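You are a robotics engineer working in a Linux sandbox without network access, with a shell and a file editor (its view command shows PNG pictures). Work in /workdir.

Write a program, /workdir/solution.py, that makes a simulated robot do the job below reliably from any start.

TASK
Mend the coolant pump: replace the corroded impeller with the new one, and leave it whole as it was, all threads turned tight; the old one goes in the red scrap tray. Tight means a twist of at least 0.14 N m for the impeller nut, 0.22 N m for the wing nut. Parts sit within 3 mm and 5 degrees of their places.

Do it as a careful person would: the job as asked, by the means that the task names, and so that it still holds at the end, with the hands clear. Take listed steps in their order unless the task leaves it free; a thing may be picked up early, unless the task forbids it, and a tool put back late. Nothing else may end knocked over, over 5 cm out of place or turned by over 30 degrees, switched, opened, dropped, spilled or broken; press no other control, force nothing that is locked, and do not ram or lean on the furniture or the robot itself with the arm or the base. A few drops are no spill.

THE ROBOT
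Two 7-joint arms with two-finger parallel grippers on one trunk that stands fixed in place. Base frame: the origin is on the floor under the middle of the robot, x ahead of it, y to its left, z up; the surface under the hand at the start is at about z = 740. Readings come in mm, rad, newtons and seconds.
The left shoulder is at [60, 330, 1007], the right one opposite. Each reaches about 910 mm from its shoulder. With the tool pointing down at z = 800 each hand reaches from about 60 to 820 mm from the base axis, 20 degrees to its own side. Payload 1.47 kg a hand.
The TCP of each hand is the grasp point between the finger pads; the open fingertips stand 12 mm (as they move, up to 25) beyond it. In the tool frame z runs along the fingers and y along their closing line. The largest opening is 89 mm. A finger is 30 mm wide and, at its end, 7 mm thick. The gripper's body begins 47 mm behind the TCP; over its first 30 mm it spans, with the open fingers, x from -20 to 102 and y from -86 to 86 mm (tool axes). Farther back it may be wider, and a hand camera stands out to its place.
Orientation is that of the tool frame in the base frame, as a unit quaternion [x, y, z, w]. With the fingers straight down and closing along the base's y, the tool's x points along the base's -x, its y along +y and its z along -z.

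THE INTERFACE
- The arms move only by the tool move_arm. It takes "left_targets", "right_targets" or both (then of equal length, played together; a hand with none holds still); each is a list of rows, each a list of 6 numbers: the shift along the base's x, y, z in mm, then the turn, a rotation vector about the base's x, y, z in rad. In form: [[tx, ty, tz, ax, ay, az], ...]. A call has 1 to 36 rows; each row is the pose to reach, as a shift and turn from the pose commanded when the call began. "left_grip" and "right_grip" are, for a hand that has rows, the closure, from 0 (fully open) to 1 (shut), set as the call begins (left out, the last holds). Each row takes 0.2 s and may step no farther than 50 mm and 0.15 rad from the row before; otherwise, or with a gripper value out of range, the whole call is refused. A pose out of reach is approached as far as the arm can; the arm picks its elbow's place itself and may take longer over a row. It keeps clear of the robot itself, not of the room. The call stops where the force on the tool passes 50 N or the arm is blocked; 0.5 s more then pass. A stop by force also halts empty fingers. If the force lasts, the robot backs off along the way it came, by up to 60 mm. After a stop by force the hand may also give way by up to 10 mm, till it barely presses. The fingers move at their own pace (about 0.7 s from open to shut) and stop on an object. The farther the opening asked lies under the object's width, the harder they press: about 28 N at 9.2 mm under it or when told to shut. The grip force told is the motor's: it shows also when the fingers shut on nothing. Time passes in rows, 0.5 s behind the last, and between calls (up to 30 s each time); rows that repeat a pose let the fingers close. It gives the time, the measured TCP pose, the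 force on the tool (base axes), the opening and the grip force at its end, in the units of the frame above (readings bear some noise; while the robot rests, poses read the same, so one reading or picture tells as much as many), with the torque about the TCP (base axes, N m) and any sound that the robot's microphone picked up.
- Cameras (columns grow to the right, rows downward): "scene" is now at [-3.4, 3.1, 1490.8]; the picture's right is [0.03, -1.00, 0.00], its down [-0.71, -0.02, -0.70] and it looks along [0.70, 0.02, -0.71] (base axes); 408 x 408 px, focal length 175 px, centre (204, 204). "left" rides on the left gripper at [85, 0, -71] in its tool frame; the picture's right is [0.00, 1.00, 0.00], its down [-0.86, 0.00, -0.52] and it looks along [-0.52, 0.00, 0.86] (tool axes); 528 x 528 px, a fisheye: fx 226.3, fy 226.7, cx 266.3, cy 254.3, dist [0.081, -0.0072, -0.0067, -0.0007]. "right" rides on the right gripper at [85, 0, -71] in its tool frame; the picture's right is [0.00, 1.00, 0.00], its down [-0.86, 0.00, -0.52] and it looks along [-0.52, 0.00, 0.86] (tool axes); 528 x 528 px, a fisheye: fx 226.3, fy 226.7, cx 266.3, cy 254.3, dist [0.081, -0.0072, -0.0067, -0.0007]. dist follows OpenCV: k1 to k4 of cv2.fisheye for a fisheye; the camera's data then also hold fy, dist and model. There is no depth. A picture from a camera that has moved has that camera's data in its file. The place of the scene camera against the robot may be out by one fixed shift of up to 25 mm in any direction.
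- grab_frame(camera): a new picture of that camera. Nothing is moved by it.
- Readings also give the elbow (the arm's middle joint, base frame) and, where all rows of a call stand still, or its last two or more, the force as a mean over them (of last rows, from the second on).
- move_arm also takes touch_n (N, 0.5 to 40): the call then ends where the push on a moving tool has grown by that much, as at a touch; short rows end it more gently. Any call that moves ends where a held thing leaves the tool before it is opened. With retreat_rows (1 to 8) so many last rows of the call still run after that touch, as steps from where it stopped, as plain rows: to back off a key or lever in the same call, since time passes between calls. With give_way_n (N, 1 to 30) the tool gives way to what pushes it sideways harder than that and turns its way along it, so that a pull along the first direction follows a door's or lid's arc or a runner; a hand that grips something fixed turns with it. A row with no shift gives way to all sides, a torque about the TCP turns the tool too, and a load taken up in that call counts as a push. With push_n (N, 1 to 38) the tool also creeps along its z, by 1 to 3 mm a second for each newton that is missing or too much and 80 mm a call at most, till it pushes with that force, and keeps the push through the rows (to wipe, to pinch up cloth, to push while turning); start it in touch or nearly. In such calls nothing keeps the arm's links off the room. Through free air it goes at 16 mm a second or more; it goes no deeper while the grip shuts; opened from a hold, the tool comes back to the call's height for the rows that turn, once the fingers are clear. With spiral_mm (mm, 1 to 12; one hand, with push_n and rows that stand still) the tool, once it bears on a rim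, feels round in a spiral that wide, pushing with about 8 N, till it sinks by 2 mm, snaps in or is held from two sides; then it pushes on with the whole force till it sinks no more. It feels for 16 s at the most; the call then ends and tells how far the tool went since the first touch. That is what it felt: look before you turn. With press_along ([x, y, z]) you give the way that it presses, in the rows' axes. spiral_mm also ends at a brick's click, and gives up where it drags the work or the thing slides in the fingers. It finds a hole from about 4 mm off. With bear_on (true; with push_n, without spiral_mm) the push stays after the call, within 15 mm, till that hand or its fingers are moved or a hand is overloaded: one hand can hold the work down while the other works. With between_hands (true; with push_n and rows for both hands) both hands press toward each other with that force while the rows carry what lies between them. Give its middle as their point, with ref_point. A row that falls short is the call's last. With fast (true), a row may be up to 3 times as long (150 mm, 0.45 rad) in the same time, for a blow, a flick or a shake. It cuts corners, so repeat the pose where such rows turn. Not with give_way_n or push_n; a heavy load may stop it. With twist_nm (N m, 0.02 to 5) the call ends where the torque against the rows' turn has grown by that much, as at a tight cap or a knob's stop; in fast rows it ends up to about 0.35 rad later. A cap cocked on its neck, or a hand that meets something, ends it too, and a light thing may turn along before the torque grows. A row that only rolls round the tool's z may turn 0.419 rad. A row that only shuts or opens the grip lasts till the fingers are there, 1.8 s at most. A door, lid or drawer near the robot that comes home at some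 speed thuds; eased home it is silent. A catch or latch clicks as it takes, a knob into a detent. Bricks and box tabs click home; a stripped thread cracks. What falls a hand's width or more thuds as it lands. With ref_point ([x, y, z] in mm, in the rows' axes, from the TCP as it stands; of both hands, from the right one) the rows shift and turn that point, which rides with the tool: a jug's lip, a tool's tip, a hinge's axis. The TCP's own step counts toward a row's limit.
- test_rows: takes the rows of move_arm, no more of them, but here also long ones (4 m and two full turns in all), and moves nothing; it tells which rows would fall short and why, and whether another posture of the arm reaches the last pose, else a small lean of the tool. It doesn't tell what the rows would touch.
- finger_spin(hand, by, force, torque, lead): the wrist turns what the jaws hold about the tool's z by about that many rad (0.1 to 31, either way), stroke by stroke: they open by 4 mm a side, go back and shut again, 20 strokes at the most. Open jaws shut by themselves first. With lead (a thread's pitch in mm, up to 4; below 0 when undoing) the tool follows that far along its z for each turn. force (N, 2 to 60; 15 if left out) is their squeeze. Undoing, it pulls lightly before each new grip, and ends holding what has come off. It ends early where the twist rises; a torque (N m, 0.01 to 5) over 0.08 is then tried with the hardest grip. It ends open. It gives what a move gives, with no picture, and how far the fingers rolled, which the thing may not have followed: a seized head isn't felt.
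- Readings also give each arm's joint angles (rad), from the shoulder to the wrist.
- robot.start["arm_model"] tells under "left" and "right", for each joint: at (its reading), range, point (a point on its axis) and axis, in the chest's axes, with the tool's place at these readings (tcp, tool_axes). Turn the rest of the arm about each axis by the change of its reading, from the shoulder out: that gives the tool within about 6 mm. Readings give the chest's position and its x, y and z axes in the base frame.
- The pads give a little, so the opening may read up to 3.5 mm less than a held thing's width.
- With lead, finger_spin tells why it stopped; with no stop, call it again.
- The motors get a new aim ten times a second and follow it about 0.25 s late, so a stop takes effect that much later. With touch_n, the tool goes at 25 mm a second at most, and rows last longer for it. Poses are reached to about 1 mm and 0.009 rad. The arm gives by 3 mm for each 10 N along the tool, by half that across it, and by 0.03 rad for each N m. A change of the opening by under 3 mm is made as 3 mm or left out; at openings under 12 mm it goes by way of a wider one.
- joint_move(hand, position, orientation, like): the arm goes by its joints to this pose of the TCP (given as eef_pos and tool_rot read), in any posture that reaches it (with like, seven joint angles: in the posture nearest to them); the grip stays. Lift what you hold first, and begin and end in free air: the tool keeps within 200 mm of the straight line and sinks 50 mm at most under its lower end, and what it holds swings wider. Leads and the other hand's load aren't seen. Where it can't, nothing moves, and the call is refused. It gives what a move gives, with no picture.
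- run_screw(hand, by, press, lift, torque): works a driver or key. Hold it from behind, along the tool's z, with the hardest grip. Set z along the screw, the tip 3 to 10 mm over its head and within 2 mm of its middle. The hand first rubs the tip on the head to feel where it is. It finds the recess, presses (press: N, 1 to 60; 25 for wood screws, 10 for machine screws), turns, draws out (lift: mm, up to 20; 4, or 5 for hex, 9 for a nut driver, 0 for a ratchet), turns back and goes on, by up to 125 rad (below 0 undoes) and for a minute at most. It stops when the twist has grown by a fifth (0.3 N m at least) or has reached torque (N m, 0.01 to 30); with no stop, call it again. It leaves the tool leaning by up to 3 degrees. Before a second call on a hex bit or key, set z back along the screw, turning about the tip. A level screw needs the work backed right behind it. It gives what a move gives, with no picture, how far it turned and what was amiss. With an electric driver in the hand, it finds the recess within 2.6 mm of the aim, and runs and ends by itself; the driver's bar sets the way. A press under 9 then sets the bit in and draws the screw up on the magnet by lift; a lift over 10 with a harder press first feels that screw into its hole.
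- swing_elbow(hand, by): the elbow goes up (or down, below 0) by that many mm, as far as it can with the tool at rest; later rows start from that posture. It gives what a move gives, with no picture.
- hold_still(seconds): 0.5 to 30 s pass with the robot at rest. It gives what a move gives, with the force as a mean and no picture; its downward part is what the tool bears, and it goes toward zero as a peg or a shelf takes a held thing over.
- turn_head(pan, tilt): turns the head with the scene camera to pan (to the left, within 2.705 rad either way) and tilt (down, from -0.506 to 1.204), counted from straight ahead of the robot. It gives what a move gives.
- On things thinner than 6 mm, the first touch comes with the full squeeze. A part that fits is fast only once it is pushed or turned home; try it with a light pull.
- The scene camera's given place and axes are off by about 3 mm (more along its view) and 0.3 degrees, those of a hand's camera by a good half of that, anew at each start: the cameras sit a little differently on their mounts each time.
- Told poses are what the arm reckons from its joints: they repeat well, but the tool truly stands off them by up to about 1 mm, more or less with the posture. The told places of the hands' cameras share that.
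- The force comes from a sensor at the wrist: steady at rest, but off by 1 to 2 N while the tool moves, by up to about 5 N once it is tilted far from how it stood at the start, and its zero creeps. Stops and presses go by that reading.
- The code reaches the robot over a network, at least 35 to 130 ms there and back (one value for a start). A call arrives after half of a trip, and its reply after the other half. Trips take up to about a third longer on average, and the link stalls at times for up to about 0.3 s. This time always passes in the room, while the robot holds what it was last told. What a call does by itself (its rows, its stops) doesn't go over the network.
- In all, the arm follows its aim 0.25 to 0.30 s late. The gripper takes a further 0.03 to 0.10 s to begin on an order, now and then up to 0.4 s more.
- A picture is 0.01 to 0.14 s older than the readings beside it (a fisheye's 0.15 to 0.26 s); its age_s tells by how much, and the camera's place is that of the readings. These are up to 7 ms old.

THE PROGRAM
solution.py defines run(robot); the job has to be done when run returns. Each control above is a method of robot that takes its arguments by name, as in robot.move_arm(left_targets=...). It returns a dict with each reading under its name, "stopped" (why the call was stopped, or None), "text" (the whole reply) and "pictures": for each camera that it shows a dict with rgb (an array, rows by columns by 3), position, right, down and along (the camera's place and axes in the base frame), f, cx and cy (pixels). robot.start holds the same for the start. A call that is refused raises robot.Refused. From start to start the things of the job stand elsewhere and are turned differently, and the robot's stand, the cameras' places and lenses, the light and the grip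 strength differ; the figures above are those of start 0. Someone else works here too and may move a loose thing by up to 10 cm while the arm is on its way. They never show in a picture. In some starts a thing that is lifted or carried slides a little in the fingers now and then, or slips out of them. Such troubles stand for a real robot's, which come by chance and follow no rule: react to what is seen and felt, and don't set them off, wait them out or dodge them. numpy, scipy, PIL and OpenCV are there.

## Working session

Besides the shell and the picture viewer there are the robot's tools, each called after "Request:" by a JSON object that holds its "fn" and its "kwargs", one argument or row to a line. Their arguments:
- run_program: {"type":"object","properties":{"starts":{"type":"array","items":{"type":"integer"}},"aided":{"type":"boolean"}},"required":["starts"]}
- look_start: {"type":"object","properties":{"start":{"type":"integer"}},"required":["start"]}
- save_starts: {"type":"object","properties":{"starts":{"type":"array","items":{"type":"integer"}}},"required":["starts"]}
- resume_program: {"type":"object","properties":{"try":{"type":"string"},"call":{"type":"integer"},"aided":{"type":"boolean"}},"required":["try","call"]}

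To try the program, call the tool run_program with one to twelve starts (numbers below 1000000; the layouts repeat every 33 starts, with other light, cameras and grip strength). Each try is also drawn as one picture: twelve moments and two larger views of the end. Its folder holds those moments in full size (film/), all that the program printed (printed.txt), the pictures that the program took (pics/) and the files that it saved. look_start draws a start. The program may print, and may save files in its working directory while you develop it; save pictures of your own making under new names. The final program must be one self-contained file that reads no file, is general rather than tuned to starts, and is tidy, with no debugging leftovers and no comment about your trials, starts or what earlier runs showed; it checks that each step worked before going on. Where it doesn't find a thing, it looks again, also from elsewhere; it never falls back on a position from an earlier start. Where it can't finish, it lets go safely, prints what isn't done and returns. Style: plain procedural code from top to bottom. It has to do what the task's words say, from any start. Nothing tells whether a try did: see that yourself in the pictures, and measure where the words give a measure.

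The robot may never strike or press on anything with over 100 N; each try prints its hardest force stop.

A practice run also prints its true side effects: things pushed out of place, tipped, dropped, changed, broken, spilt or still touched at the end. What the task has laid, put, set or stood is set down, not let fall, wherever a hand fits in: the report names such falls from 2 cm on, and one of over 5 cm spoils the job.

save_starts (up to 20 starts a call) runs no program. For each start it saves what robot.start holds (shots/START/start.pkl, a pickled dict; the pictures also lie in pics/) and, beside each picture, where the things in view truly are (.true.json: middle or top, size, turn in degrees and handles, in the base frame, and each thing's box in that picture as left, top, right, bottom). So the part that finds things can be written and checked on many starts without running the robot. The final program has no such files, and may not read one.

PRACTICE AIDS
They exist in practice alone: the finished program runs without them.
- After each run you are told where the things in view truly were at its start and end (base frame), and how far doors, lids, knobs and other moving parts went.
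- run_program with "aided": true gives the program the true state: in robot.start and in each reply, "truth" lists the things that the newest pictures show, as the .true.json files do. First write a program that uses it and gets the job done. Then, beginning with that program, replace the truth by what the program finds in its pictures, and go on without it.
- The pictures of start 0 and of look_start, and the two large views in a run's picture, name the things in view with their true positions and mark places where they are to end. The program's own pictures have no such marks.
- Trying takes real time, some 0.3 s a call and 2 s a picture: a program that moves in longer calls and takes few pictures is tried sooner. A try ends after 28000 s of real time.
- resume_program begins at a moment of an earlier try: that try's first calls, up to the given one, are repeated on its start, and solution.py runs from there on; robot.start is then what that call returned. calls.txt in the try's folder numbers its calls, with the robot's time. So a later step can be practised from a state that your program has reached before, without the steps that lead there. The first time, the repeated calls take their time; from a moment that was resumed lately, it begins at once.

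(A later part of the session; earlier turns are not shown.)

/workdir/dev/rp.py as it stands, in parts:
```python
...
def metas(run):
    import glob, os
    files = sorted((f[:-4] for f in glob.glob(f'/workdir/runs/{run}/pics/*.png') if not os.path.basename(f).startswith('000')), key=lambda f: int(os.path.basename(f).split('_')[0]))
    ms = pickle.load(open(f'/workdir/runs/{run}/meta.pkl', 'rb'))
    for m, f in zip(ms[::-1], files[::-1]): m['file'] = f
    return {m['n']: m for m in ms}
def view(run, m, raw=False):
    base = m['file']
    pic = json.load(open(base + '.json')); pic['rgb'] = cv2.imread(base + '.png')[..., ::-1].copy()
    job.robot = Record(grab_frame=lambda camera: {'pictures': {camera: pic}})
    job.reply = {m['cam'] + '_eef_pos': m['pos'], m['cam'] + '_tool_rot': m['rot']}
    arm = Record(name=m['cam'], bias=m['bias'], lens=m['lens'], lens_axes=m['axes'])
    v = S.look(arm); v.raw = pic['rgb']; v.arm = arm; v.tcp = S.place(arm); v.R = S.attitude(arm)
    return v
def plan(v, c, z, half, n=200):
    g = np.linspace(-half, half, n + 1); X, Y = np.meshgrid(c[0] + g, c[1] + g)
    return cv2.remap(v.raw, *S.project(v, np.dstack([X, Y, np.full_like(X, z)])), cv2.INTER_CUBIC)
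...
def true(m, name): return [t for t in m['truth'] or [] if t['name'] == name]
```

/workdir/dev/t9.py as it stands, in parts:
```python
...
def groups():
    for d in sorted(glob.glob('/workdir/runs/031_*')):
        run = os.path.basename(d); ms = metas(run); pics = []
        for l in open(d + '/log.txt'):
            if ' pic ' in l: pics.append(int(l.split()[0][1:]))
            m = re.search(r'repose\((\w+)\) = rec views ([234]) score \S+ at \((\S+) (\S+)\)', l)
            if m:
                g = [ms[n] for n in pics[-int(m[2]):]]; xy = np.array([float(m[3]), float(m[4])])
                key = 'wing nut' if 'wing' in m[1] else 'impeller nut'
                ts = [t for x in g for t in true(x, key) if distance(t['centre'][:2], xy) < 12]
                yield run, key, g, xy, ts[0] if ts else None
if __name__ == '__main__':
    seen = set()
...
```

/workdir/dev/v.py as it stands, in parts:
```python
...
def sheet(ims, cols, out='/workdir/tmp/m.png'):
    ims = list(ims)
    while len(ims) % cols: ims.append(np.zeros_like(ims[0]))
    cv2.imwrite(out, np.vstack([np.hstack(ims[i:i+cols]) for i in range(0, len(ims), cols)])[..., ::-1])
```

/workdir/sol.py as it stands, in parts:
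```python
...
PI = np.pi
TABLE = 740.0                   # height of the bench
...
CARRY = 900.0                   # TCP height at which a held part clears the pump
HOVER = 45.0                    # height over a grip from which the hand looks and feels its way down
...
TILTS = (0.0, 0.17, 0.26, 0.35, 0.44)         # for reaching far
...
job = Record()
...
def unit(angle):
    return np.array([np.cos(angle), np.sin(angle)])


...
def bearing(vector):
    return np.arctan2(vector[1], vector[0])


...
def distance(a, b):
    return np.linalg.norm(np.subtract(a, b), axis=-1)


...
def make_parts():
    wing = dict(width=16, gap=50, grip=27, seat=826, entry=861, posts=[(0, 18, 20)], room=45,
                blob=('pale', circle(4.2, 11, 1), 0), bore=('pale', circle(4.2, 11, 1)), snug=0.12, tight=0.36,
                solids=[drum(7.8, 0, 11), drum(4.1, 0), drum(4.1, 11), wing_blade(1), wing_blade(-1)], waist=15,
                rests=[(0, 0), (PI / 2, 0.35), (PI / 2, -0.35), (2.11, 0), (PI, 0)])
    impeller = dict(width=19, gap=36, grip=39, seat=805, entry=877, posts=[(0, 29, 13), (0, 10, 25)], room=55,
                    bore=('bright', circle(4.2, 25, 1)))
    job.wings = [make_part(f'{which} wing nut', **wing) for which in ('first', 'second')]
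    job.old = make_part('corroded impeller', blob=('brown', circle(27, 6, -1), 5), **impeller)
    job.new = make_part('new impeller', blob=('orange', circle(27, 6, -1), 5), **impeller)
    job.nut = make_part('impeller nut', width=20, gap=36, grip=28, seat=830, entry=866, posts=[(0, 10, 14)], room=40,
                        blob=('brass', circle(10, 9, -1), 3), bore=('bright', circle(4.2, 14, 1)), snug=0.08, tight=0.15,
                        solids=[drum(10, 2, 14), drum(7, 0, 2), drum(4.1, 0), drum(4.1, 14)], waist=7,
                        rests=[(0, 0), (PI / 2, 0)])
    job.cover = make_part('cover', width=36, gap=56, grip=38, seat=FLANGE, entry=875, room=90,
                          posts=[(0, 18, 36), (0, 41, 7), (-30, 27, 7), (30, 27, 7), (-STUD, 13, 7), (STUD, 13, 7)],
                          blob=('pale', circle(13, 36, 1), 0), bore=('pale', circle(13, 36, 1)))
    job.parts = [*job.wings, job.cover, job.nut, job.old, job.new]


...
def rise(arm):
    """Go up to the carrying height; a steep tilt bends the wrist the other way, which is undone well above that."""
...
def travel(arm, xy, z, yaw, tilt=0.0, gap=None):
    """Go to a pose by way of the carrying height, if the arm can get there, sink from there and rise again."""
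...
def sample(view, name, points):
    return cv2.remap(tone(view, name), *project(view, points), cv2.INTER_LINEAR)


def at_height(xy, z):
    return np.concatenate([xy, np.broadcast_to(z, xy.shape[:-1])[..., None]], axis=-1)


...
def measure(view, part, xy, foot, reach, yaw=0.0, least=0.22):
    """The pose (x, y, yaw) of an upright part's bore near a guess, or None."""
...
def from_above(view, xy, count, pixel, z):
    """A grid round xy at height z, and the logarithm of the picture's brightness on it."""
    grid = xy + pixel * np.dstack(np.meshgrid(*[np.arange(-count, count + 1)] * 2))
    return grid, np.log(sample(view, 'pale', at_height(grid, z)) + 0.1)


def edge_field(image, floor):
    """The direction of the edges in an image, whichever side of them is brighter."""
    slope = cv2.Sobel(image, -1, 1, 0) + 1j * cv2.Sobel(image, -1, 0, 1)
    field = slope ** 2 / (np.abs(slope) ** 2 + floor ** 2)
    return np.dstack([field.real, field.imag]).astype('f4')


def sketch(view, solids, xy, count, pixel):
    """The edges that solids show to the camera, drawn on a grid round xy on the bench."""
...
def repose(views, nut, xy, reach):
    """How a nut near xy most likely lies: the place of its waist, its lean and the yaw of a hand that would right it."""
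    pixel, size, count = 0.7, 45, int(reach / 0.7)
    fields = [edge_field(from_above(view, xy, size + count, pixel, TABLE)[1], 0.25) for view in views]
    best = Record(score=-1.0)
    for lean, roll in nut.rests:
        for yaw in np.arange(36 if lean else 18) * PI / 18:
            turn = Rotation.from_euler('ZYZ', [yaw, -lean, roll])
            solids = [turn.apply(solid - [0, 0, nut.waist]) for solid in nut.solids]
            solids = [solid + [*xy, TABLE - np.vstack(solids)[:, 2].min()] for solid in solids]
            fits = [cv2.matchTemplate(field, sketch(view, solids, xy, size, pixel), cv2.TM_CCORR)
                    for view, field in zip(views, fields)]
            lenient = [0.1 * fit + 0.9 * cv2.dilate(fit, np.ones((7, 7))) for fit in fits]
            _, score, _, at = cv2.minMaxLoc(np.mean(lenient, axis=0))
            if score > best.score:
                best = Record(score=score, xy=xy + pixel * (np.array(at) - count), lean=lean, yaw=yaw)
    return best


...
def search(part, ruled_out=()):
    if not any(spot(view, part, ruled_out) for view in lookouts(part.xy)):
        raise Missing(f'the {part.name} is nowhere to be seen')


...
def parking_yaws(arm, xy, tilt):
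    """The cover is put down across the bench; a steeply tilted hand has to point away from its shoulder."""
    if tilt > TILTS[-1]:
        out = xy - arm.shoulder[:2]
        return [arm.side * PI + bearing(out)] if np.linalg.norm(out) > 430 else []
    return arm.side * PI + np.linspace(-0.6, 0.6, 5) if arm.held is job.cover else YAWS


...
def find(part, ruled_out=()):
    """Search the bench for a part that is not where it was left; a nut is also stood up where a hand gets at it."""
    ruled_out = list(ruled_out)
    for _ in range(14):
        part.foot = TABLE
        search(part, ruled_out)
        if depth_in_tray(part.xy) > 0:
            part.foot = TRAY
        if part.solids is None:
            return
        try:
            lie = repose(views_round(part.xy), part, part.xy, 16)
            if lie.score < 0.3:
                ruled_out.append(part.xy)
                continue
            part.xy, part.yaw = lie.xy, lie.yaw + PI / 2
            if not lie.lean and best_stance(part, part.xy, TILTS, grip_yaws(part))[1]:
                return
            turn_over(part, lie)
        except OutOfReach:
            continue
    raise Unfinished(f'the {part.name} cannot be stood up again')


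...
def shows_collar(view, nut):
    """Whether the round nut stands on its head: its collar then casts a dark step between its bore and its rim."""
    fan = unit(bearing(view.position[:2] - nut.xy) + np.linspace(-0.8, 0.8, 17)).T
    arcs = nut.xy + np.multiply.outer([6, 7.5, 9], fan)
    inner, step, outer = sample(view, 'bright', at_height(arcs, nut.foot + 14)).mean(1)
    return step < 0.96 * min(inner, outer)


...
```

```bash
cd /workdir && python3 dev/rec.py 032; grep -h "@@ joints\|REFUSED" runs/032_*/log.txt | grep -v "before \[0\.[0-9]*, -0\.[0-9]*, -0\.[0-9]*, [12]" | awk 'NR%1==0' | paste - - | cut -c1-170 | head -50; grep "shows_collar" runs/032_*/log.txt | cut -c1-150
```

```text
032_start282 short#204 short#209 90/90(.54) [g19.6 t1.1] 0/X(.55) 
  imp: [g20.0 t1.1] 90/90(.56) [g0.0 90/90(.60) [g19.6 t1.1] 0/0(.55) 
  fir: 0/0(.49) 
  sec: 90/90(.44) [g29.3 t0.0] 90/90(.44) [g36.0 t1.1] 0/0(.50) 
  imp: 0/0(.53) [g- 0/0(.52) [g- 0/0(.52) [g- 0/0(.52) [g- 0/0(.53) [g- 0/0(.52) [g- 0/0(.52) [g- 0/0(.52) [g- 0/0(.52) [g- 0/0(.52) [g- 0/0(.52) [g- 0/0(.51) [g- 0/0(.52) [g- 0/0(.53) [g-
032_start283 short#233 short#238 short#247 90/90(.45) [g20.0 t1.1] 0/180(.47) 
  imp: [g20.0 t1.1] 90/90(.61) [g19.7 t1.1] 0/0(.49) 
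  sec: 90/90(.44) [g35.7 t1.1] 0/0(.45) 
  fir: 180/0(.40) [g15.9 t0.0] 0/0(.37) 
  imp: 0/0(.60) [g19.7 t0.0] 0/0(.51) 
  fir: 121/121(.40) [g36.0 t0.5] 90/90(.35) [g36.0 t1.1] 0/0(.46)
032_start284 short#204 90/90(.50) [g19.6 t1.1] 0/180(.65) 
  imp: [g19.6 t1.1] LOST#291 0/180(.58) 0/180(.62) 0/0(.41) 
  fir: 180/0(.41) [g35.3 t1.1] 0/0(.45) 
  sec: 0/0(.44) [g15.7 t0.0] 0/0(.49) 
  imp: 0/180(.53) 
  sec: 180/X(.19) 0/X(.38)
032_start285 90/90(.54) [g19.5 t1.1] 0/180(.70) 
  imp: 
  fir: 0/0(.42) 
  sec: 0/0(.38) [g16.0 t0.0] 0/0(.43) [g19.9 t1.1] 90/90(.57) [g19.5 t1.1] 0/0(.71) 
  imp: 0/0(.63) [g19.9 t0.0] 0/0(.57) 
  sec: 0/0(.53)
032_start286 short#205 90/90(.55) [g19.7 t0.0] 90/90(.69) [g19.7 t1.1] 0/180(.64) 
  imp: [g20.1 t1.1] 90/90(.57) [g19.7 t1.1] 0/0(.65) 
  fir: 90/90(.41) [g36.0 t1.1] 0/0(.47) 
  sec: 0/0(.47) [g15.6 t0.6] 0/0(.46) 
  imp: 0/0(.71) [g19.7 t0.6] 0/0(.61) 
  sec: 0/0(.46)
032_start287 short#205 90/90(.67) [g19.8 t1.1] 0/X(.57) 
  imp: [g19.8 t1.1] 90/90(.70) [g19.8 t1.1] 0/0(.56) 0/0(.52) 
  fir: 90/90(.46) [g36.1 t1.1] 0/0(.57) 
  sec: 0/0(.39) [g16.0 t0.0] 0/0(.49) 
  imp: 0/0(.64) 
  sec: 90/90(.49) [g35.7 t1.1] 0/0(.47)
032_start288 short#210 LOST#212 0/0(.69) 0/0(.66) 
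  imp: 
  fir: 90/90(.50) [g36.1 t0.0] 90/90(.45) [g36.1 t1.1] 0/0(.44) 
  sec: 0/0(.40) [g15.6 t0.0] LOST#439 180/0(.41) [g16.1 t0.0] 90/90(.37) [g36.1 t1.1] 0/0(.43) 0/0(.42) 
  imp: 90/90(.59) [g14.1 t0.0] 90/90(.63) [g19.6 t1.1] short#660 short#671 short#672 short#673 short#674 short#681 short#686 short#696
032_start289 short#213 90/90(.57) [g19.5 t1.1] 0/X(.68) 
  imp: [g20.1 t1.1] 90/90(.51) [g19.5 t1.1] 0/0(.70) 
  fir: 0/0(.51) 
  sec: 0/0(.48) [g16.1 t0.0] 0/0(.45) 
  imp: 0/4(.53) [g- 0/4(.54) [g- 0/4(.57) [g- 0/4(.56) [g- 0/4(.55) [g- 0/4(.54) [g- 0/4(.55) [g- 0/4(.55) [g- 0/4(.54) [g- 0/4(.55) [g- 0/4(.54) [g- 0/4(.55) [g- 0/4(.55) [g- 0/4(.53) [g-
@@ joints before [1.492, -0.613, -0.834, 2.019, -0.442, 1.566, -2.379]	@@ joints after [0.272, -0.764, -0.328, 2.463, -0.227, 1.421, 0.07]
@@ joints before [1.051, -0.209, -0.531, 2.009, -0.108, 1.314, -2.585]	@@ joints after [0.255, -0.761, -0.316, 2.463, -0.215, 1.419, 0.058]
@@ joints before [2.396, -1.072, -1.445, 2.47, -2.367, 0.721, 1.52]	@@ joints after [0.257, -0.761, -0.312, 2.463, -0.22, 1.417, 0.059]
@@ joints before [0.045, -0.202, 0.215, 2.964, -0.094, -0.73, 0.091]	@@ joints after [0.255, -0.756, -0.312, 2.457, -0.215, 1.421, 0.059]
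@@ joints before [0.696, 0.002, 0.239, 2.745, 0.01, -0.705, -0.007]	@@ joints after [0.257, -0.761, -0.318, 2.461, -0.216, 1.419, 0.054]
@@ joints before [-0.332, -0.234, 0.545, 2.96, -0.211, -0.738, 0.223]	#393 REFUSED joint_move it found no way there; nothing moved
@@ joints after [0.543, -0.848, -0.503, 2.45, -0.367, 1.478, 0.229]	@@ joints before [1.0, -0.262, -0.117, 2.539, -0.073, 0.311, 0.054]
@@ joints after [0.272, -0.766, -0.326, 2.463, -0.227, 1.421, 0.068]	@@ joints before [1.086, -0.246, -0.244, 3.0, 0.117, -0.724, -0.115]
@@ joints after [0.257, -0.759, -0.314, 2.461, -0.22, 1.419, 0.056]	@@ joints before [1.496, -0.579, -0.85, 2.026, -0.424, 1.527, -2.386]
@@ joints after [0.264, -0.766, -0.323, 2.463, -0.222, 1.421, 0.063]	@@ joints before [1.047, -0.195, -0.522, 1.988, -0.099, 1.325, -2.583]
@@ joints after [0.253, -0.764, -0.312, 2.464, -0.218, 1.417, 0.059]	@@ joints before [1.438, -1.421, -1.454, 2.398, -2.391, 0.951, 1.244]
@@ joints after [0.255, -0.763, -0.314, 2.461, -0.218, 1.419, 0.058]	@@ joints before [0.984, 0.0, -0.206, 2.738, 0.002, -0.695, 0.0]
@@ joints after [0.262, -0.764, -0.319, 2.463, -0.222, 1.421, 0.065]	@@ joints before [0.552, 0.007, 0.229, 2.74, 0.005, -0.707, -0.007]
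@@ joints after [0.251, -0.761, -0.314, 2.461, -0.215, 1.419, 0.052]	@@ joints before [0.529, 0.007, 0.251, 2.738, 0.003, -0.703, -0.005]
@@ joints after [0.257, -0.761, -0.318, 2.461, -0.218, 1.421, 0.058]	@@ joints before [0.354, -0.183, 0.148, 2.487, 0.072, 0.248, -0.051]
@@ joints after [0.255, -0.763, -0.318, 2.461, -0.216, 1.419, 0.052]	@@ joints after [0.255, -0.759, -0.316, 2.459, -0.215, 1.422, 0.058]
@@ joints before [1.422, -0.703, -1.108, 2.534, -1.253, 0.585, 0.885]	@@ joints after [0.253, -0.761, -0.312, 2.459, -0.216, 1.421, 0.056]
@@ joints after [0.255, -0.766, -0.314, 2.464, -0.22, 1.417, 0.054]	@@ joints before [-0.129, -0.14, 0.401, 2.894, -0.086, -0.726, 0.094]
@@ joints after [0.251, -0.766, -0.314, 2.466, -0.216, 1.414, 0.054]	@@ joints before [1.248, -0.833, -0.682, 2.196, -0.489, 1.644, -2.433]
@@ joints after [0.244, -0.761, -0.305, 2.463, -0.213, 1.415, 0.051]	@@ joints before [0.6, -0.157, 0.086, 1.752, 0.014, 1.545, -2.457]
@@ joints after [0.257, -0.761, -0.314, 2.461, -0.22, 1.419, 0.058]	@@ joints before [-0.66, -0.141, 0.358, 2.902, -0.058, -0.73, 0.079]
@@ joints after [0.255, -0.757, -0.312, 2.457, -0.22, 1.421, 0.058]	@@ joints before [-0.436, -0.091, 0.208, 2.859, 0.002, -0.728, 0.017]
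@@ joints after [0.258, -0.764, -0.319, 2.463, -0.218, 1.419, 0.058]	@@ joints before [2.049, 0.712, -2.22, 2.611, 1.019, 0.639, -0.726]
@@ joints after [0.257, -0.763, -0.314, 2.463, -0.222, 1.417, 0.056]	@@ joints before [-0.562, -0.096, 0.318, 2.861, -0.035, -0.726, 0.052]
@@ joints after [0.258, -0.761, -0.319, 2.461, -0.216, 1.421, 0.054]	@@ joints before [1.227, -1.031, -1.119, 2.608, -1.484, 0.862, 0.984]
@@ joints after [0.257, -0.763, -0.314, 2.463, -0.222, 1.417, 0.061]	@@ joints before [1.023, -0.332, -0.531, 2.026, -0.168, 1.405, -2.597]
@@ joints after [0.25, -0.763, -0.312, 2.464, -0.216, 1.417, 0.054]	@@ joints before [1.002, -0.415, -0.339, 1.965, -0.134, 1.571, -2.452]
@@ joints after [0.248, -0.761, -0.311, 2.464, -0.215, 1.415, 0.054]	@@ joints before [1.663, -1.285, -1.415, 2.543, -2.36, 0.871, 1.358]
@@ joints after [0.253, -0.759, -0.312, 2.463, -0.218, 1.417, 0.058]	@@ joints before [-0.07, 0.045, 0.281, 2.693, -0.003, -0.7, -0.009]
@@ joints after [0.253, -0.768, -0.312, 2.466, -0.218, 1.415, 0.054]	@@ joints after [0.255, -0.759, -0.314, 2.464, -0.22, 1.417, 0.061]
@@ joints before [-0.106, 0.042, 0.323, 2.691, 0.014, -0.686, -0.023]	@@ joints after [0.255, -0.764, -0.318, 2.463, -0.216, 1.419, 0.052]
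@@ joints before [-0.056, 0.044, 0.272, 2.691, 0.016, -0.691, -0.024]	@@ joints after [0.255, -0.764, -0.314, 2.463, -0.22, 1.419, 0.058]
@@ joints before [1.822, -0.773, -1.101, 2.546, -1.281, 0.663, 0.897]	@@ joints after [0.258, -0.759, -0.314, 2.463, -0.222, 1.417, 0.058]
@@ joints before [1.061, -0.466, -0.389, 2.018, -0.171, 1.559, -2.429]	@@ joints after [0.25, -0.761, -0.314, 2.463, -0.215, 1.417, 0.054]
@@ joints before [1.37, -0.602, -0.784, 2.107, -0.414, 1.496, -2.428]	@@ joints after [0.25, -0.764, -0.314, 2.463, -0.213, 1.419, 0.052]
@@ joints before [-2.066, -0.026, 2.053, 2.73, -0.037, -0.698, 0.04]	@@ joints after [0.251, -0.763, -0.311, 2.463, -0.215, 1.417, 0.059]
@@ joints before [0.407, 0.01, -0.41, 2.731, -0.01, -0.695, 0.007]	@@ joints after [0.236, -0.761, -0.3, 2.464, -0.209, 1.414, 0.049]
@@ joints before [0.393, 0.014, -0.401, 2.73, -0.021, -0.703, 0.017]	@@ joints after [0.253, -0.763, -0.314, 2.464, -0.218, 1.417, 0.056]
@@ joints before [0.393, 0.01, -0.401, 2.73, -0.024, -0.696, 0.017]	@@ joints after [0.253, -0.761, -0.316, 2.461, -0.216, 1.417, 0.056]
@@ joints after [0.257, -0.763, -0.318, 2.463, -0.216, 1.415, 0.056]	@@ joints before [-0.023, -0.045, -0.017, 2.796, 0.0, -0.707, 0.002]
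@@ joints after [0.253, -0.764, -0.314, 2.463, -0.215, 1.419, 0.054]	@@ joints before [0.14, -0.386, 0.093, 2.642, 0.096, 0.332, -0.073]
@@ joints after [0.253, -0.763, -0.314, 2.463, -0.216, 1.417, 0.052]	@@ joints before [-0.038, -0.403, -0.159, 2.656, -0.164, 0.335, 0.117]
@@ joints after [0.253, -0.759, -0.311, 2.463, -0.218, 1.417, 0.056]	@@ joints after [0.255, -0.766, -0.314, 2.463, -0.22, 1.417, 0.059]
@@ joints after [0.251, -0.763, -0.312, 2.463, -0.216, 1.417, 0.056]	@@ joints before [1.4, -0.569, -0.819, 2.124, -0.408, 1.442, -2.419]
@@ joints after [0.248, -0.761, -0.311, 2.464, -0.215, 1.414, 0.054]	@@ joints before [-1.491, 0.042, 2.37, 2.782, 0.044, -0.709, -0.051]
@@ joints after [0.255, -0.764, -0.316, 2.463, -0.218, 1.417, 0.058]	@@ joints before [0.714, -0.03, 0.15, 2.784, 0.003, -0.714, 0.003]
@@ joints after [0.251, -0.768, -0.312, 2.468, -0.218, 1.415, 0.056]	@@ joints before [0.599, -0.035, 0.258, 2.78, -0.012, -0.705, 0.014]
@@ joints after [0.25, -0.764, -0.311, 2.464, -0.216, 1.419, 0.061]	@@ joints before [0.815, -0.035, 0.04, 2.784, -0.017, -0.705, 0.007]
@@ joints after [0.251, -0.764, -0.312, 2.464, -0.216, 1.419, 0.056]	@@ joints before [0.75, -0.37, 0.115, 2.71, 0.169, 0.126, -0.131]
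@@ joints after [0.255, -0.764, -0.311, 2.464, -0.218, 1.415, 0.061]	@@ joints before [0.635, -0.035, 0.216, 2.784, -0.026, -0.707, 0.021]
runs/032_start282/log.txt:  << shows_collar(impeller_nut) = False T(305 140 747) y-93.0 t0
runs/032_start282/log.txt:  << shows_collar(impeller_nut) = True 
runs/032_start282/log.txt:  << shows_collar(impeller_nut) = False T(497 -196 747) y-39.0 t0
runs/032_start282/log.txt:  << shows_collar(impeller_nut) = False T(306 139 747) y-39.0 t0
runs/032_start283/log.txt:  << shows_collar(impeller_nut) = False T(425 148 747) y-90.0 t0
runs/032_start283/log.txt:  << shows_collar(impeller_nut) = True T(432 -36 747) y-27.0 t180
runs/032_start283/log.txt:  << shows_collar(impeller_nut) = False T(432 -37 747) y-146.0 t0
runs/032_start283/log.txt:  << shows_collar(impeller_nut) = False T(426 150 747) y-146.0 t0
runs/032_start284/log.txt:  << shows_collar(impeller_nut) = False T(365 318 747) y-88.0 t0
runs/032_start284/log.txt:  << shows_collar(impeller_nut) = True T(530 439 747) y78.0 t180
runs/032_start284/log.txt:  << shows_collar(impeller_nut) = False T(520 359 747) y76.0 t180
runs/032_start284/log.txt:  << shows_collar(impeller_nut) = False T(367 320 747) y75.0 t180
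runs/032_start285/log.txt:  << shows_collar(impeller_nut) = False T(355 141 747) y-89.0 t0
runs/032_start285/log.txt:  << shows_collar(impeller_nut) = False T(584 218 747) y-1.0 t180
runs/032_start285/log.txt:  << shows_collar(impeller_nut) = True T(356 139 747) y-1.0 t180
runs/032_start285/log.txt:  << shows_collar(impeller_nut) = False T(584 217 747) y133.0 t0
runs/032_start286/log.txt:  << shows_collar(impeller_nut) = False T(415 -269 747) y-94.0 t0
runs/032_start286/log.txt:  << shows_collar(impeller_nut) = True T(584 -331 747) y32.0 t180
runs/032_start286/log.txt:  << shows_collar(impeller_nut) = False T(579 -330 747) y122.0 t0
runs/032_start286/log.txt:  << shows_collar(impeller_nut) = False T(415 -269 747) y123.0 t0
runs/032_start287/log.txt:  << shows_collar(impeller_nut) = False T(365 -270 747) y-95.0 t0
runs/032_start287/log.txt:  << shows_collar(impeller_nut) = True 
runs/032_start287/log.txt:  << shows_collar(impeller_nut) = False T(391 55 747) y151.0 t0
runs/032_start287/log.txt:  << shows_collar(impeller_nut) = False T(365 -270 747) y151.0 t0
runs/032_start288/log.txt:  << shows_collar(impeller_nut) = False T(356 190 747) y-94.0 t0
runs/032_start288/log.txt:  << shows_collar(impeller_nut) = False T(610 267 747) y172.0 t0
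runs/032_start288/log.txt:  << shows_collar(impeller_nut) = False T(355 189 747) y169.0 t0
runs/032_start289/log.txt:  << shows_collar(impeller_nut) = False T(355 240 747) y-90.0 t0
runs/032_start289/log.txt:  << shows_collar(impeller_nut) = True 
runs/032_start289/log.txt:  << shows_collar(impeller_nut) = False T(585 445 747) y-133.0 t0
runs/032_start289/log.txt:  << shows_collar(impeller_nut) = False T(357 240 747) y-132.0 t0
```

```bash
cd /workdir/dev && cat > t13.py <<'E'
from rp import *
from sol import *
import glob, os, re
make_parts()
MODES = [(1, 0), (5, 0.9), (7, 0.9), (7, 0.5), (11, 0.5), (99, 0)]
def repose2(views, nut, xy, reach):
    pixel, size, count = 0.7, 45, int(reach / 0.7)
    fields = [edge_field(from_above(view, xy, size + count, pixel, TABLE)[1], 0.25) for view in views]
    res = {s: {} for s in MODES}
    for lean, roll in nut.rests:
        for yaw in np.arange(36 if lean else 18) * PI / 18:
            turn = Rotation.from_euler('ZYZ', [yaw, -lean, roll])
            solids = [turn.apply(solid - [0, 0, nut.waist]) for solid in nut.solids]
            solids = [solid + [*xy, TABLE - np.vstack(solids)[:, 2].min()] for solid in solids]
            maps = [cv2.matchTemplate(field, sketch(view, solids, xy, size, pixel), cv2.TM_CCORR) for view, field in zip(views, fields)]
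            for s, w in MODES:
                k = np.ones((s, s))
                scores = np.mean([w * cv2.dilate(m, k) + (1 - w) * m for m in maps], axis=0) if s < 99 else np.mean([m.max() for m in maps]) * np.ones((2, 2))
                _, score, _, at = cv2.minMaxLoc(scores)
                key = int(round(np.degrees(lean)))
                if score > res[s, w].get(key, (-1,))[0]: res[s, w][key] = (score, xy + pixel * (np.array(at) - count), yaw)
    return res
def groups():
    for d in sorted(glob.glob('/workdir/runs/03[12]_*')):
        run = os.path.basename(d); ms = metas(run); pics = []
        for l in open(d + '/log.txt'):
            if ' pic ' in l: pics.append(int(l.split()[0][1:]))
            m = re.search(r'repose\((\w+)\) = rec views ([234]) score \S+ at \((\S+) (\S+)\)', l)
            if m and 'wing' in m[1]:
                g = [ms[n] for n in pics[-int(m[2]):]]; xy = np.array([float(m[3]), float(m[4])])
                key = 'wing nut' if 'wing' in m[1] else 'impeller nut'
                ts = [t for x in g for t in true(x, key) if distance(t['centre'][:2], xy) < 12]
                yield run, key, g, xy, ts[0] if ts else None
if __name__ == '__main__':
    seen = set(); M = []
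    for run, key, g, xy, t in groups():
        if not t: continue
        sig = (run, key, t and (t['tilt'], round(t['centre'][0] / 20), round(t['centre'][1] / 20)))
        if sig in seen: continue
        seen.add(sig)
        res = repose2([view(run, m) for m in g], job.wings[0], xy, 12)
        row = []
        for s, r in res.items():
            k = min(r, key=lambda k: abs(k - t['tilt']))
            row.append((r[k][0], r[k][0] - max(v[0] for kk, v in r.items() if kk != k)))
        M.append(row)
        if min(x[1] for x in row[:5]) < 0.04: print(run[-3:], g[0]['n'], len(g), '%4s' % t['tilt'], ' | '.join('%.2f %+.2f' % x for x in row), flush=True)
    M = np.array(M); print(len(M), M.min(0).T, M.mean(0).T, sep='\n')
E
time python3 t13.py; cd ..; grep -v "<< match\|<< measure" runs/032_start288/log.txt | sed -n '/^#648 /,/^#700 /p' | cut -c1-250
```

```text
276 226 4   90 0.32 +0.07 | 0.33 +0.04 | 0.33 +0.04 | 0.33 +0.05 | 0.33 +0.05 | 0.33 +0.03
276 422 4    0 0.24 +0.04 | 0.33 +0.06 | 0.41 +0.13 | 0.29 +0.05 | 0.34 +0.10 | 0.52 +0.15
277 1215 4   90 0.35 +0.08 | 0.39 +0.04 | 0.39 +0.03 | 0.37 +0.06 | 0.37 +0.05 | 0.39 +0.03
278 528 4   90 0.25 +0.02 | 0.38 +0.07 | 0.40 +0.08 | 0.32 +0.05 | 0.34 +0.06 | 0.43 +0.09
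283 540 4    0 0.32 +0.01 | 0.36 -0.01 | 0.36 -0.04 | 0.34 +0.01 | 0.34 -0.02 | 0.36 -0.07
284 405 4    0 0.36 +0.02 | 0.37 -0.01 | 0.37 -0.03 | 0.37 +0.01 | 0.37 -0.02 | 0.38 -0.10
285 363 4    0 0.34 +0.09 | 0.38 +0.05 | 0.38 +0.02 | 0.36 +0.06 | 0.36 +0.05 | 0.39 -0.03
288 533 4    0 0.42 +0.13 | 0.43 +0.06 | 0.43 +0.04 | 0.42 +0.09 | 0.42 +0.06 | 0.43 -0.03
80
[[ 0.24  0.33  0.33  0.29  0.33  0.33]
 [ 0.01 -0.01 -0.04  0.01 -0.02 -0.1 ]]
[[0.43 0.45 0.46 0.44 0.44 0.46]
 [0.16 0.13 0.12 0.14 0.13 0.08]]
#648 t909 l n12 to3 p(456.8 191.7 764.4) y2.97 l0.004 F(0.2 -0.4 0.9) M(0.08 0.02 0.01) g34.1 j71.0 STOP:stopped in row 7 (left hand): the force on the tool changed  
#649 t910 l n1 p(456.6 191.8 766.6) y2.97 l0.004 F(0.2 -0.1 0.5) M(0.02 0.04 0.01) g34.1 j70.9  
#650 t911 l n1 G0 p(456.7 191.8 766.6) y2.97 l0.004 F(0.3 0.0 0.6) M(0.03 0.04 0.01) g19.6 j70.9  
  << pinch(impeller_nut) = left 
>> park (left left 1.1)
  << free_spot(left left) = ((575.19 270.10) 3.03) 
>> set_down (left (575.2 270.1) 740.0 3.0 1.1)
#651 test_rows ok
#652 t913 l n4 p(456.4 190.9 900.5) y2.96 l0.004 F(0.2 -0.1 -0.1) M(0.03 0.03 0.01) g19.6 j70.8  
#653 t914 l n1 p(456.8 192.3 899.9) y3.03 l0.004 F(0.3 -0.3 0.0) M(0.06 0.05 0.01) g19.6 j70.9  
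#654 t915 l n4 p(576.0 270.7 899.8) y3.03 l0.004 F(0.2 -0.6 0.1) M(0.10 0.02 0.01) g19.6 j70.6  
#655 t916 l n2 p(575.4 270.3 899.9) y3.03 l0.004 F(0.2 -0.4 0.3) M(0.07 0.03 0.01) g19.6 j70.6  
#656 test_rows ok
#657 t918 l n8 p(575.4 269.8 900.4) y3.03 l0.893 F(1.7 1.0 0.7) M(-0.03 0.26 -0.15) g19.6 j71.8  
#658 t920 l n4 p(575.1 270.6 812.8) y3.03 l0.893 F(1.8 0.9 0.8) M(-0.03 0.27 -0.13) g19.6 j71.9  
#659 t922 l n6 to4 p(575.7 270.8 786.2) y3.03 l0.893 F(1.7 1.1 0.9) M(-0.05 0.28 -0.16) g19.6 j71.9  
#660 t925 l n13 to3 p(576.2 270.0 764.7) y3.03 l0.886 F(1.8 1.1 1.3) M(-0.04 0.26 -0.14) g19.6 j71.6  left hand out of reach, approached as far as the arm can: row 13 (row 13: joint 5 at its end (1 is at the shoulder); short by 3.0 mm and 0.017 rad)
  << free_spot(left left) = ((355.19 -69.90) 2.21) 
>> set_down (left (355.2 -69.9) 740.0 2.2 1.1)
#661 test_rows ok
#662 t927 l n4 p(575.5 270.3 900.8) y3.03 l0.886 F(1.9 1.0 0.8) M(-0.03 0.27 -0.15) g19.6 j71.4  
#663 t930 l n11 p(354.9 -70.2 900.6) y3.03 l0.887 F(1.7 1.1 0.9) M(-0.04 0.29 -0.17) g19.6 j72.1  
#664 t932 l n10 p(354.9 -70.1 900.8) y2.21 l0.010 F(0.1 -0.3 0.4) M(0.05 0.02 0.02) g19.6 j70.8  
#665 t934 l n2 p(355.0 -70.0 900.5) y2.21 l0.009 F(0.2 -0.2 0.4) M(0.05 0.04 0.02) g19.6 j70.8  
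#666 t935 l n2 p(355.0 -69.7 900.3) y2.20 l0.004 F(0.3 -0.2 0.5) M(0.05 0.05 0.01) g19.6 j70.8  
#667 test_rows ok
#668 t937 l n8 p(355.0 -69.6 899.8) y2.20 l0.892 F(3.3 0.5 0.6) M(0.07 0.29 -0.38) g19.6 j71.2  
#669 t939 l n4 p(355.2 -69.6 812.6) y2.21 l0.892 F(3.4 0.4 0.2) M(0.05 0.27 -0.39) g19.6 j71.3  
#670 t941 l n6 to4 p(355.6 -69.4 785.8) y2.21 l0.892 F(3.2 0.2 0.2) M(0.06 0.26 -0.34) g19.6 j71.3  
#671 t943 l n13 to3 p(355.7 -69.9 774.1) y2.20 l0.888 F(3.4 0.2 0.1) M(0.06 0.27 -0.36) g19.6 j71.5  left hand out of reach, approached as far as the arm can: row 8 (row 8: joint 5 at its end (1 is at the shoulder); short by 3.0 mm and 0.017 rad)
  << free_spot(left left) = ((455.19 -109.90) 2.30) 
>> set_down (left (455.2 -109.9) 740.0 2.3 1.1)
#672 test_rows left hand would fall short: row 4, 5, 6 (row 4: joint 1 at its end (1 is at the shoulder); short by 8.0 mm and 0.0 rad; another posture of the arm reaches the last pose)
  << free_spot(left left) = ((395.19 -129.90) 2.20) 
>> set_down (left (395.2 -129.9) 740.0 2.2 1.1)
#673 test_rows left hand would fall short: row 4, 5, 6 (row 4: joint 1 at its end (1 is at the shoulder); short by 12.0 mm and 0.0 rad; another posture of the arm reaches the last pose)
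  << free_spot(left left) = ((475.19 -169.90) 2.26) 
>> set_down (left (475.2 -169.9) 740.0 2.3 1.1)
#674 test_rows left hand would fall short: row 4, 5, 6 (row 4: joint 1 at its end (1 is at the shoulder); short by 84.0 mm and 0.0 rad; another posture of the arm reaches the last pose)
  << free_spot(left left) = ((475.19 190.10) 2.82) 
>> set_down (left (475.2 190.1) 740.0 2.8 1.1)
#675 test_rows ok
#676 t945 l n4 p(355.3 -69.9 900.3) y2.20 l0.888 F(3.0 0.0 -0.2) M(0.04 0.22 -0.29) g19.6 j71.4  
#677 t948 l n9 p(355.1 -70.0 899.8) y2.81 l0.010 F(0.0 -0.6 0.2) M(0.11 0.00 0.01) g19.6 j71.4  
#678 t951 l n8 p(475.6 189.1 900.1) y2.81 l0.010 F(0.3 -0.3 0.3) M(0.06 0.05 0.01) g19.6 j70.9  
#679 t953 l n2 p(474.8 190.3 899.8) y2.81 l0.010 F(0.2 -0.6 0.4) M(0.10 0.03 0.01) g19.6 j70.9  
#680 t954 l n2 p(475.4 189.5 900.9) y2.82 l0.004 F(0.3 -0.3 0.4) M(0.06 0.05 0.01) g19.6 j70.9  
#681 test_rows left hand would fall short: row 5 (row 5: joint 5 at its end (1 is at the shoulder); short by 33.0 mm and 0.0 rad; another posture of the arm reaches the last pose)
  << free_spot(left left) = ((455.19 130.10) 2.67) 
>> set_down (left (455.2 130.1) 740.0 2.7 1.1)
#682 test_rows ok
#683 t955 l n2 p(455.9 129.9 900.6) y2.82 l0.004 F(0.3 0.1 0.3) M(-0.01 0.04 0.01) g19.6 j71.0  
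#684 t956 l n1 p(455.6 129.8 900.5) y2.67 l0.003 F(0.2 -0.3 0.2) M(0.06 0.03 0.02) g19.6 j70.9  
#685 t957 l n2 p(455.6 129.9 900.5) y2.68 l0.004 F(0.0 -0.3 0.3) M(0.06 0.01 0.02) g19.6 j70.9  
#686 test_rows left hand would fall short: row 5 (row 5: joint 5 at its end (1 is at the shoulder); short by 30.0 mm and 0.0 rad; another posture of the arm reaches the last pose)
  << free_spot(left left) = ((535.19 210.10) 2.89) 
>> set_down (left (535.2 210.1) 740.0 2.9 1.1)
#687 test_rows ok
#688 t958 l n1 p(455.6 129.8 900.4) y2.89 l0.004 F(0.4 -0.1 0.4) M(0.03 0.06 0.01) g19.6 j71.1  
#689 t960 l n3 p(535.8 209.8 900.9) y2.89 l0.004 F(0.2 -0.6 0.2) M(0.09 0.03 0.01) g19.6 j70.8  
#690 t961 l n2 p(535.5 209.3 901.0) y2.89 l0.004 F(0.1 -0.3 0.3) M(0.06 0.02 0.01) g19.6 j70.8  
#691 test_rows ok
#692 t963 l n8 p(534.9 209.7 901.2) y2.90 l0.890 F(1.8 0.9 0.8) M(0.00 0.26 -0.16) g19.6 j71.2  
#693 t964 l n4 p(535.5 209.1 813.8) y2.90 l0.889 F(2.1 0.8 0.9) M(0.00 0.31 -0.17) g19.6 j71.3  
#694 t966 l n2 p(534.9 210.9 812.7) y2.89 l0.893 F(2.0 1.0 0.7) M(-0.01 0.28 -0.18) g19.6 j71.3  
#695 t968 l n6 to4 p(534.8 210.5 785.9) y2.89 l0.893 F(2.3 0.8 0.6) M(-0.01 0.28 -0.16) g19.6 j71.3  
#696 t969 l n13 to3 p(535.9 210.8 780.4) y2.89 l0.890 F(2.3 0.7 0.7) M(0.00 0.29 -0.16) g19.6 j71.5  left hand out of reach, approached as far as the arm can: row 5 (row 5: joint 5 at its end (1 is at the shoulder); short by 3.0 mm and 0.017 rad)
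#697 t976 l n33 to6 p(535.8 210.5 899.6) y2.89 l0.891 F(2.3 0.7 0.6) M(0.00 0.28 -0.16) g19.6 j71.4  
>> park (left left)
  << free_spot(left left) = ((575.19 270.10) 3.03) 
>> set_down (left (575.2 270.1) 740.0 3.0 1.1)
#698 test_rows ok
#699 t979 l n8 p(535.3 209.6 899.7) y3.02 l0.004 F(0.0 -0.3 0.4) M(0.07 0.01 0.00) g19.6 j70.9  
#700 t980 l n2 p(574.9 269.7 900.4) y3.02 l0.003 F(0.2 -0.3 0.3) M(0.06 0.03 0.01) g19.6 j70.7  
real	1m31.205s
user	1m31.079s
sys	0m0.116s
```

```bash
cd /workdir/dev && cat > t11.py <<'E'
from rp import *
from sol import *
import glob, os, re
make_parts()
nut=job.nut
def profile(v,xy,foot):
    a=np.arctan2(*(v.position[:2]-xy)[::-1])+np.linspace(-0.8,0.8,17)
    r=np.arange(5,11.1,0.5)
    pts=xy+r[:,None,None]*unit(a).T[None]
    return sample(v,'bright',at_height(pts,foot+14)).mean(1)
ims=[]
for d in sorted(glob.glob('/workdir/runs/032_*')):
    run=os.path.basename(d); ms=metas(run); L=open(d+'/log.txt').read().split('\n')
    for i,l in enumerate(L):
        if 'shows_collar' in l and ('True' in l or 't180' in l):
            n=int([x for x in L[:i] if ' pic ' in x][-1].split()[0][1:]); m=ms[n]
            v=view(run,m); p=measure(v,nut,v.tcp[:2],740,9)
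            q=profile(v,p[:2],740); dip=(np.minimum(np.maximum.accumulate(q),np.maximum.accumulate(q[::-1])[::-1])-q).max()/q.max()
            print(run[-3:],n,int(m['pos'][2]),'True' in l,'dip %.2f'%dip,(q/q.max()*99).astype(int), q.max())
            ims.append(plan(v,p[:2],754,20,240))
sheet(ims,5)
E
python3 t11.py
```

```text
282 294 813 True dip 0.07 [82 95 99 96 90 84 83 87 90 90 83 71 56] 1.3702173
283 329 813 True dip 0.06 [85 95 99 97 92 89 89 92 94 93 87 75 61] 1.2836348
284 283 811 True dip 0.08 [84 94 99 96 91 87 88 92 95 93 86 74 58] 1.3278624
284 337 811 False dip 0.04 [79 92 99 98 93 87 83 84 87 87 83 72 58] 1.3971218
284 545 811 False dip 0.06 [81 93 99 96 88 79 74 75 79 80 77 67 54] 1.3470718
285 286 812 False dip 0.05 [76 91 99 98 91 83 78 80 83 83 77 65 50] 1.2528989
285 422 812 True dip 0.15 [82 95 99 93 82 73 71 79 86 86 77 62 47] 1.3869752
286 319 812 True dip 0.11 [80 95 99 92 82 74 73 79 84 84 78 64 49] 1.2942895
287 284 813 True dip 0.14 [80 95 99 90 77 65 63 70 77 77 69 55 41] 1.4375721
289 298 811 True dip 0.09 [83 95 99 96 89 83 83 87 91 90 82 68 51] 1.3782641
```

View /workdir/tmp/m.png

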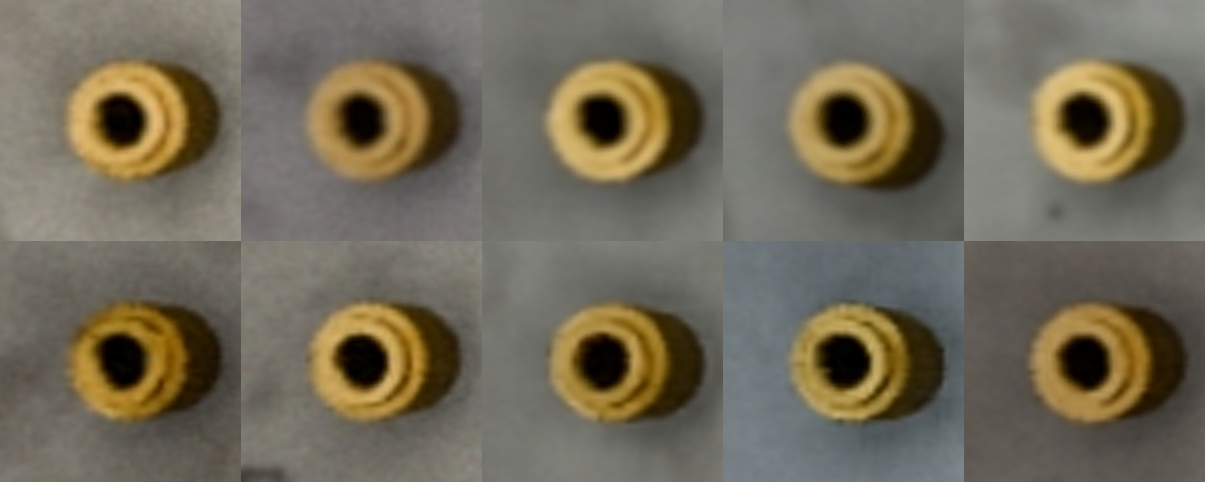

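```bash
cd /workdir && python3 - <<'E'
s=open('sol.py').read()
def rep(a,b,n=1):
    global s
    assert s.count(a)==n,(a,s.count(a))
    s=s.replace(a,b)
rep('np.multiply.outer([6, 7.5, 9], fan)','np.multiply.outer([6, 7.75, 9.25], fan)')
rep('return step < 0.96 * min(inner, outer)','return step < (inner + outer) / 2')
rep('''lenient = [0.1 * fit + 0.9 * cv2.dilate(fit, np.ones((7, 7))) for fit in fits]''','''lenient = [(fit + cv2.dilate(fit, np.ones((7, 7)))) / 2 for fit in fits]''')
rep('if lie.score < 0.3:','if lie.score < 0.27:')
rep('''    if tilt > TILTS[-1]:
        travel(arm, xy, CARRY, yaw)
    travel(arm, xy, z + HOVER''','''    if tilt > TILTS[-1]:
        rise(arm)
        travel(arm, xy, CARRY, yaw)
    travel(arm, xy, z + HOVER''')
open('sol.py','w').write(s)
E
cd dev; cat > t14.py <<'E'
from rp import *
from sol import *
import glob, os, re
make_parts()
nut=job.nut; R={0:[],180:[]}
for d in sorted(glob.glob('/workdir/runs/02[4-9]_*')+glob.glob('/workdir/runs/03[0-2]_*')):
    if not os.path.exists(d+'/meta.pkl'): continue
    run=os.path.basename(d); ms=metas(run)
    for n,m in ms.items():
        for t in true(m,'impeller nut'):
            if distance(t['centre'][:2],m['pos'][:2])<8 and m['pos'][2]<835 and not m['held'] and t.get('tilt',0) in (0,180) and 'file' in m:
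                v=view(run,m); p=measure(v,nut,np.array(t['centre'][:2]),740,7)
                if p is None: continue
                fan = unit(bearing(v.position[:2] - p[:2]) + np.linspace(-0.8, 0.8, 17)).T
                a,b,c=sample(v,'bright',at_height(p[:2]+np.multiply.outer([6,7.75,9.25],fan),754)).mean(1)
                R[t.get('tilt',0)].append(2*b/(a+c))
print({k:(len(v),min(v),max(v)) for k,v in R.items()})
E
python3 t14.py; cd ..; grep -v "<< match\|<< measure\|test_rows ok" runs/032_start284/log.txt | tail -60 | grep -v "^#.* p(" | cut -c1-200
```

```text
{0: (67, np.float32(1.0472623), np.float32(1.1569445)), 180: (10, np.float32(0.7698305), np.float32(0.92268914))}
  << repose(second_wing_nut) = rec views 1 score 0.33 at (744.3 44.2) lean 0 yaw 2.97 
  << repose(second_wing_nut) = rec views 1 score 0.34 at (758.1 19.3) lean 180 yaw 0.17 
  << repose(second_wing_nut) = rec views 1 score 0.32 at (773.0 14.4) lean 90 yaw 1.57 
  << repose(second_wing_nut) = rec views 1 score 0.45 at (719.5 -49.9) lean 121 yaw 2.27 
  << repose(second_wing_nut) = rec views 1 score 0.34 at (689.0 -70.7) lean 0 yaw 2.79 
  << repose(second_wing_nut) = rec views 1 score 0.42 at (765.0 -58.9) lean 180 yaw 0.70 
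  << repose(second_wing_nut) = rec views 1 score 0.46 at (765.5 -58.7) lean 180 yaw 0.70 
  << repose(second_wing_nut) = rec views 1 score 0.40 at (732.9 -94.0) lean 121 yaw 2.62 
  << repose(second_wing_nut) = rec views 1 score 0.43 at (695.1 -120.2) lean 121 yaw 3.32 
  << spot(second_wing_nut) = True (765.5 -58.7) T(550 446 750) y-54.0 t0 T(599 327 750) y63.0 t0 cpu2.7
  << search(second_wing_nut) = None  cpu2.9
#619 pic left
#624 pic left
#628 pic left
#632 pic left
  << repose(second_wing_nut) = rec views 4 score 0.19 at (780.2 -72.0) lean 180 yaw 2.62 T(550 446 750) y-54.0 t0 T(599 327 750) y63.0 t0 cpu1.2
>> search (second_wing_nut ((765.5 -58.7)))
#637 pic left
  << repose(second_wing_nut) = rec views 1 score 0.34 at (707.2 -48.2) lean 0 yaw 2.44 
  << repose(second_wing_nut) = rec views 1 score 0.35 at (736.4 -94.6) lean 0 yaw 2.79 
  << repose(second_wing_nut) = rec views 1 score 0.42 at (683.9 -87.4) lean 0 yaw 2.79 
  << repose(second_wing_nut) = rec views 1 score 0.41 at (760.1 -137.5) lean 180 yaw 0.52 
  << repose(second_wing_nut) = rec views 1 score 0.37 at (765.8 27.4) lean 0 yaw 2.97 
  << repose(second_wing_nut) = rec views 1 score 0.39 at (684.8 -117.8) lean 180 yaw 0.00 
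  << repose(second_wing_nut) = rec views 1 score 0.31 at (695.5 -136.5) lean 0 yaw 2.79 
  << repose(second_wing_nut) = rec views 1 score 0.39 at (713.3 -152.9) lean 180 yaw 3.32 
  << repose(second_wing_nut) = rec views 1 score 0.31 at (744.2 63.0) lean 0 yaw 2.79 
  << repose(second_wing_nut) = rec views 1 score 0.37 at (758.6 -173.2) lean 121 yaw 1.75 
  << spot(second_wing_nut) = True (683.9 -87.4) T(550 446 750) y-54.0 t0 T(599 327 750) y63.0 t0 cpu2.7
  << search(second_wing_nut) = None  cpu2.8
#641 pic left
#646 pic left
#650 pic left
#654 pic left
  << repose(second_wing_nut) = rec views 4 score 0.38 at (696.5 -74.8) lean 0 yaw 2.79 T(550 446 750) y-54.0 t0 T(599 327 750) y63.0 t0 cpu1.2
  << find(second_wing_nut) = None  cpu8.3
  << recover(left second_wing_nut) = None  cpu8.3
@@ DONE second wing nut T(550 446 750) y-54.0 t0 T(599 327 750) y63.0 t0
```

```bash
cd /workdir/dev && cat > t15.py <<'E'
from rp import *
run='032_start284'; ms=metas(run)
v=view(run,ms[637]); a=plan(v,(700,-40),748,200,520)
v=view(run,ms[641]); b=plan(v,(696,-75),745,60,520)
L=open(f'/workdir/runs/{run}/log.txt').read().split('\n')
i=max(k for k,l in enumerate(L) if '@@ DROP' in l)
n=int(next(l for l in L[i:] if ' pic ' in l).split()[0][1:]); print(n)
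v=view(run,ms[n]); c=plan(v,(620,330),748,100,520)
sheet([a,b,c],3)
E
python3 t15.py
```

```text
598
```

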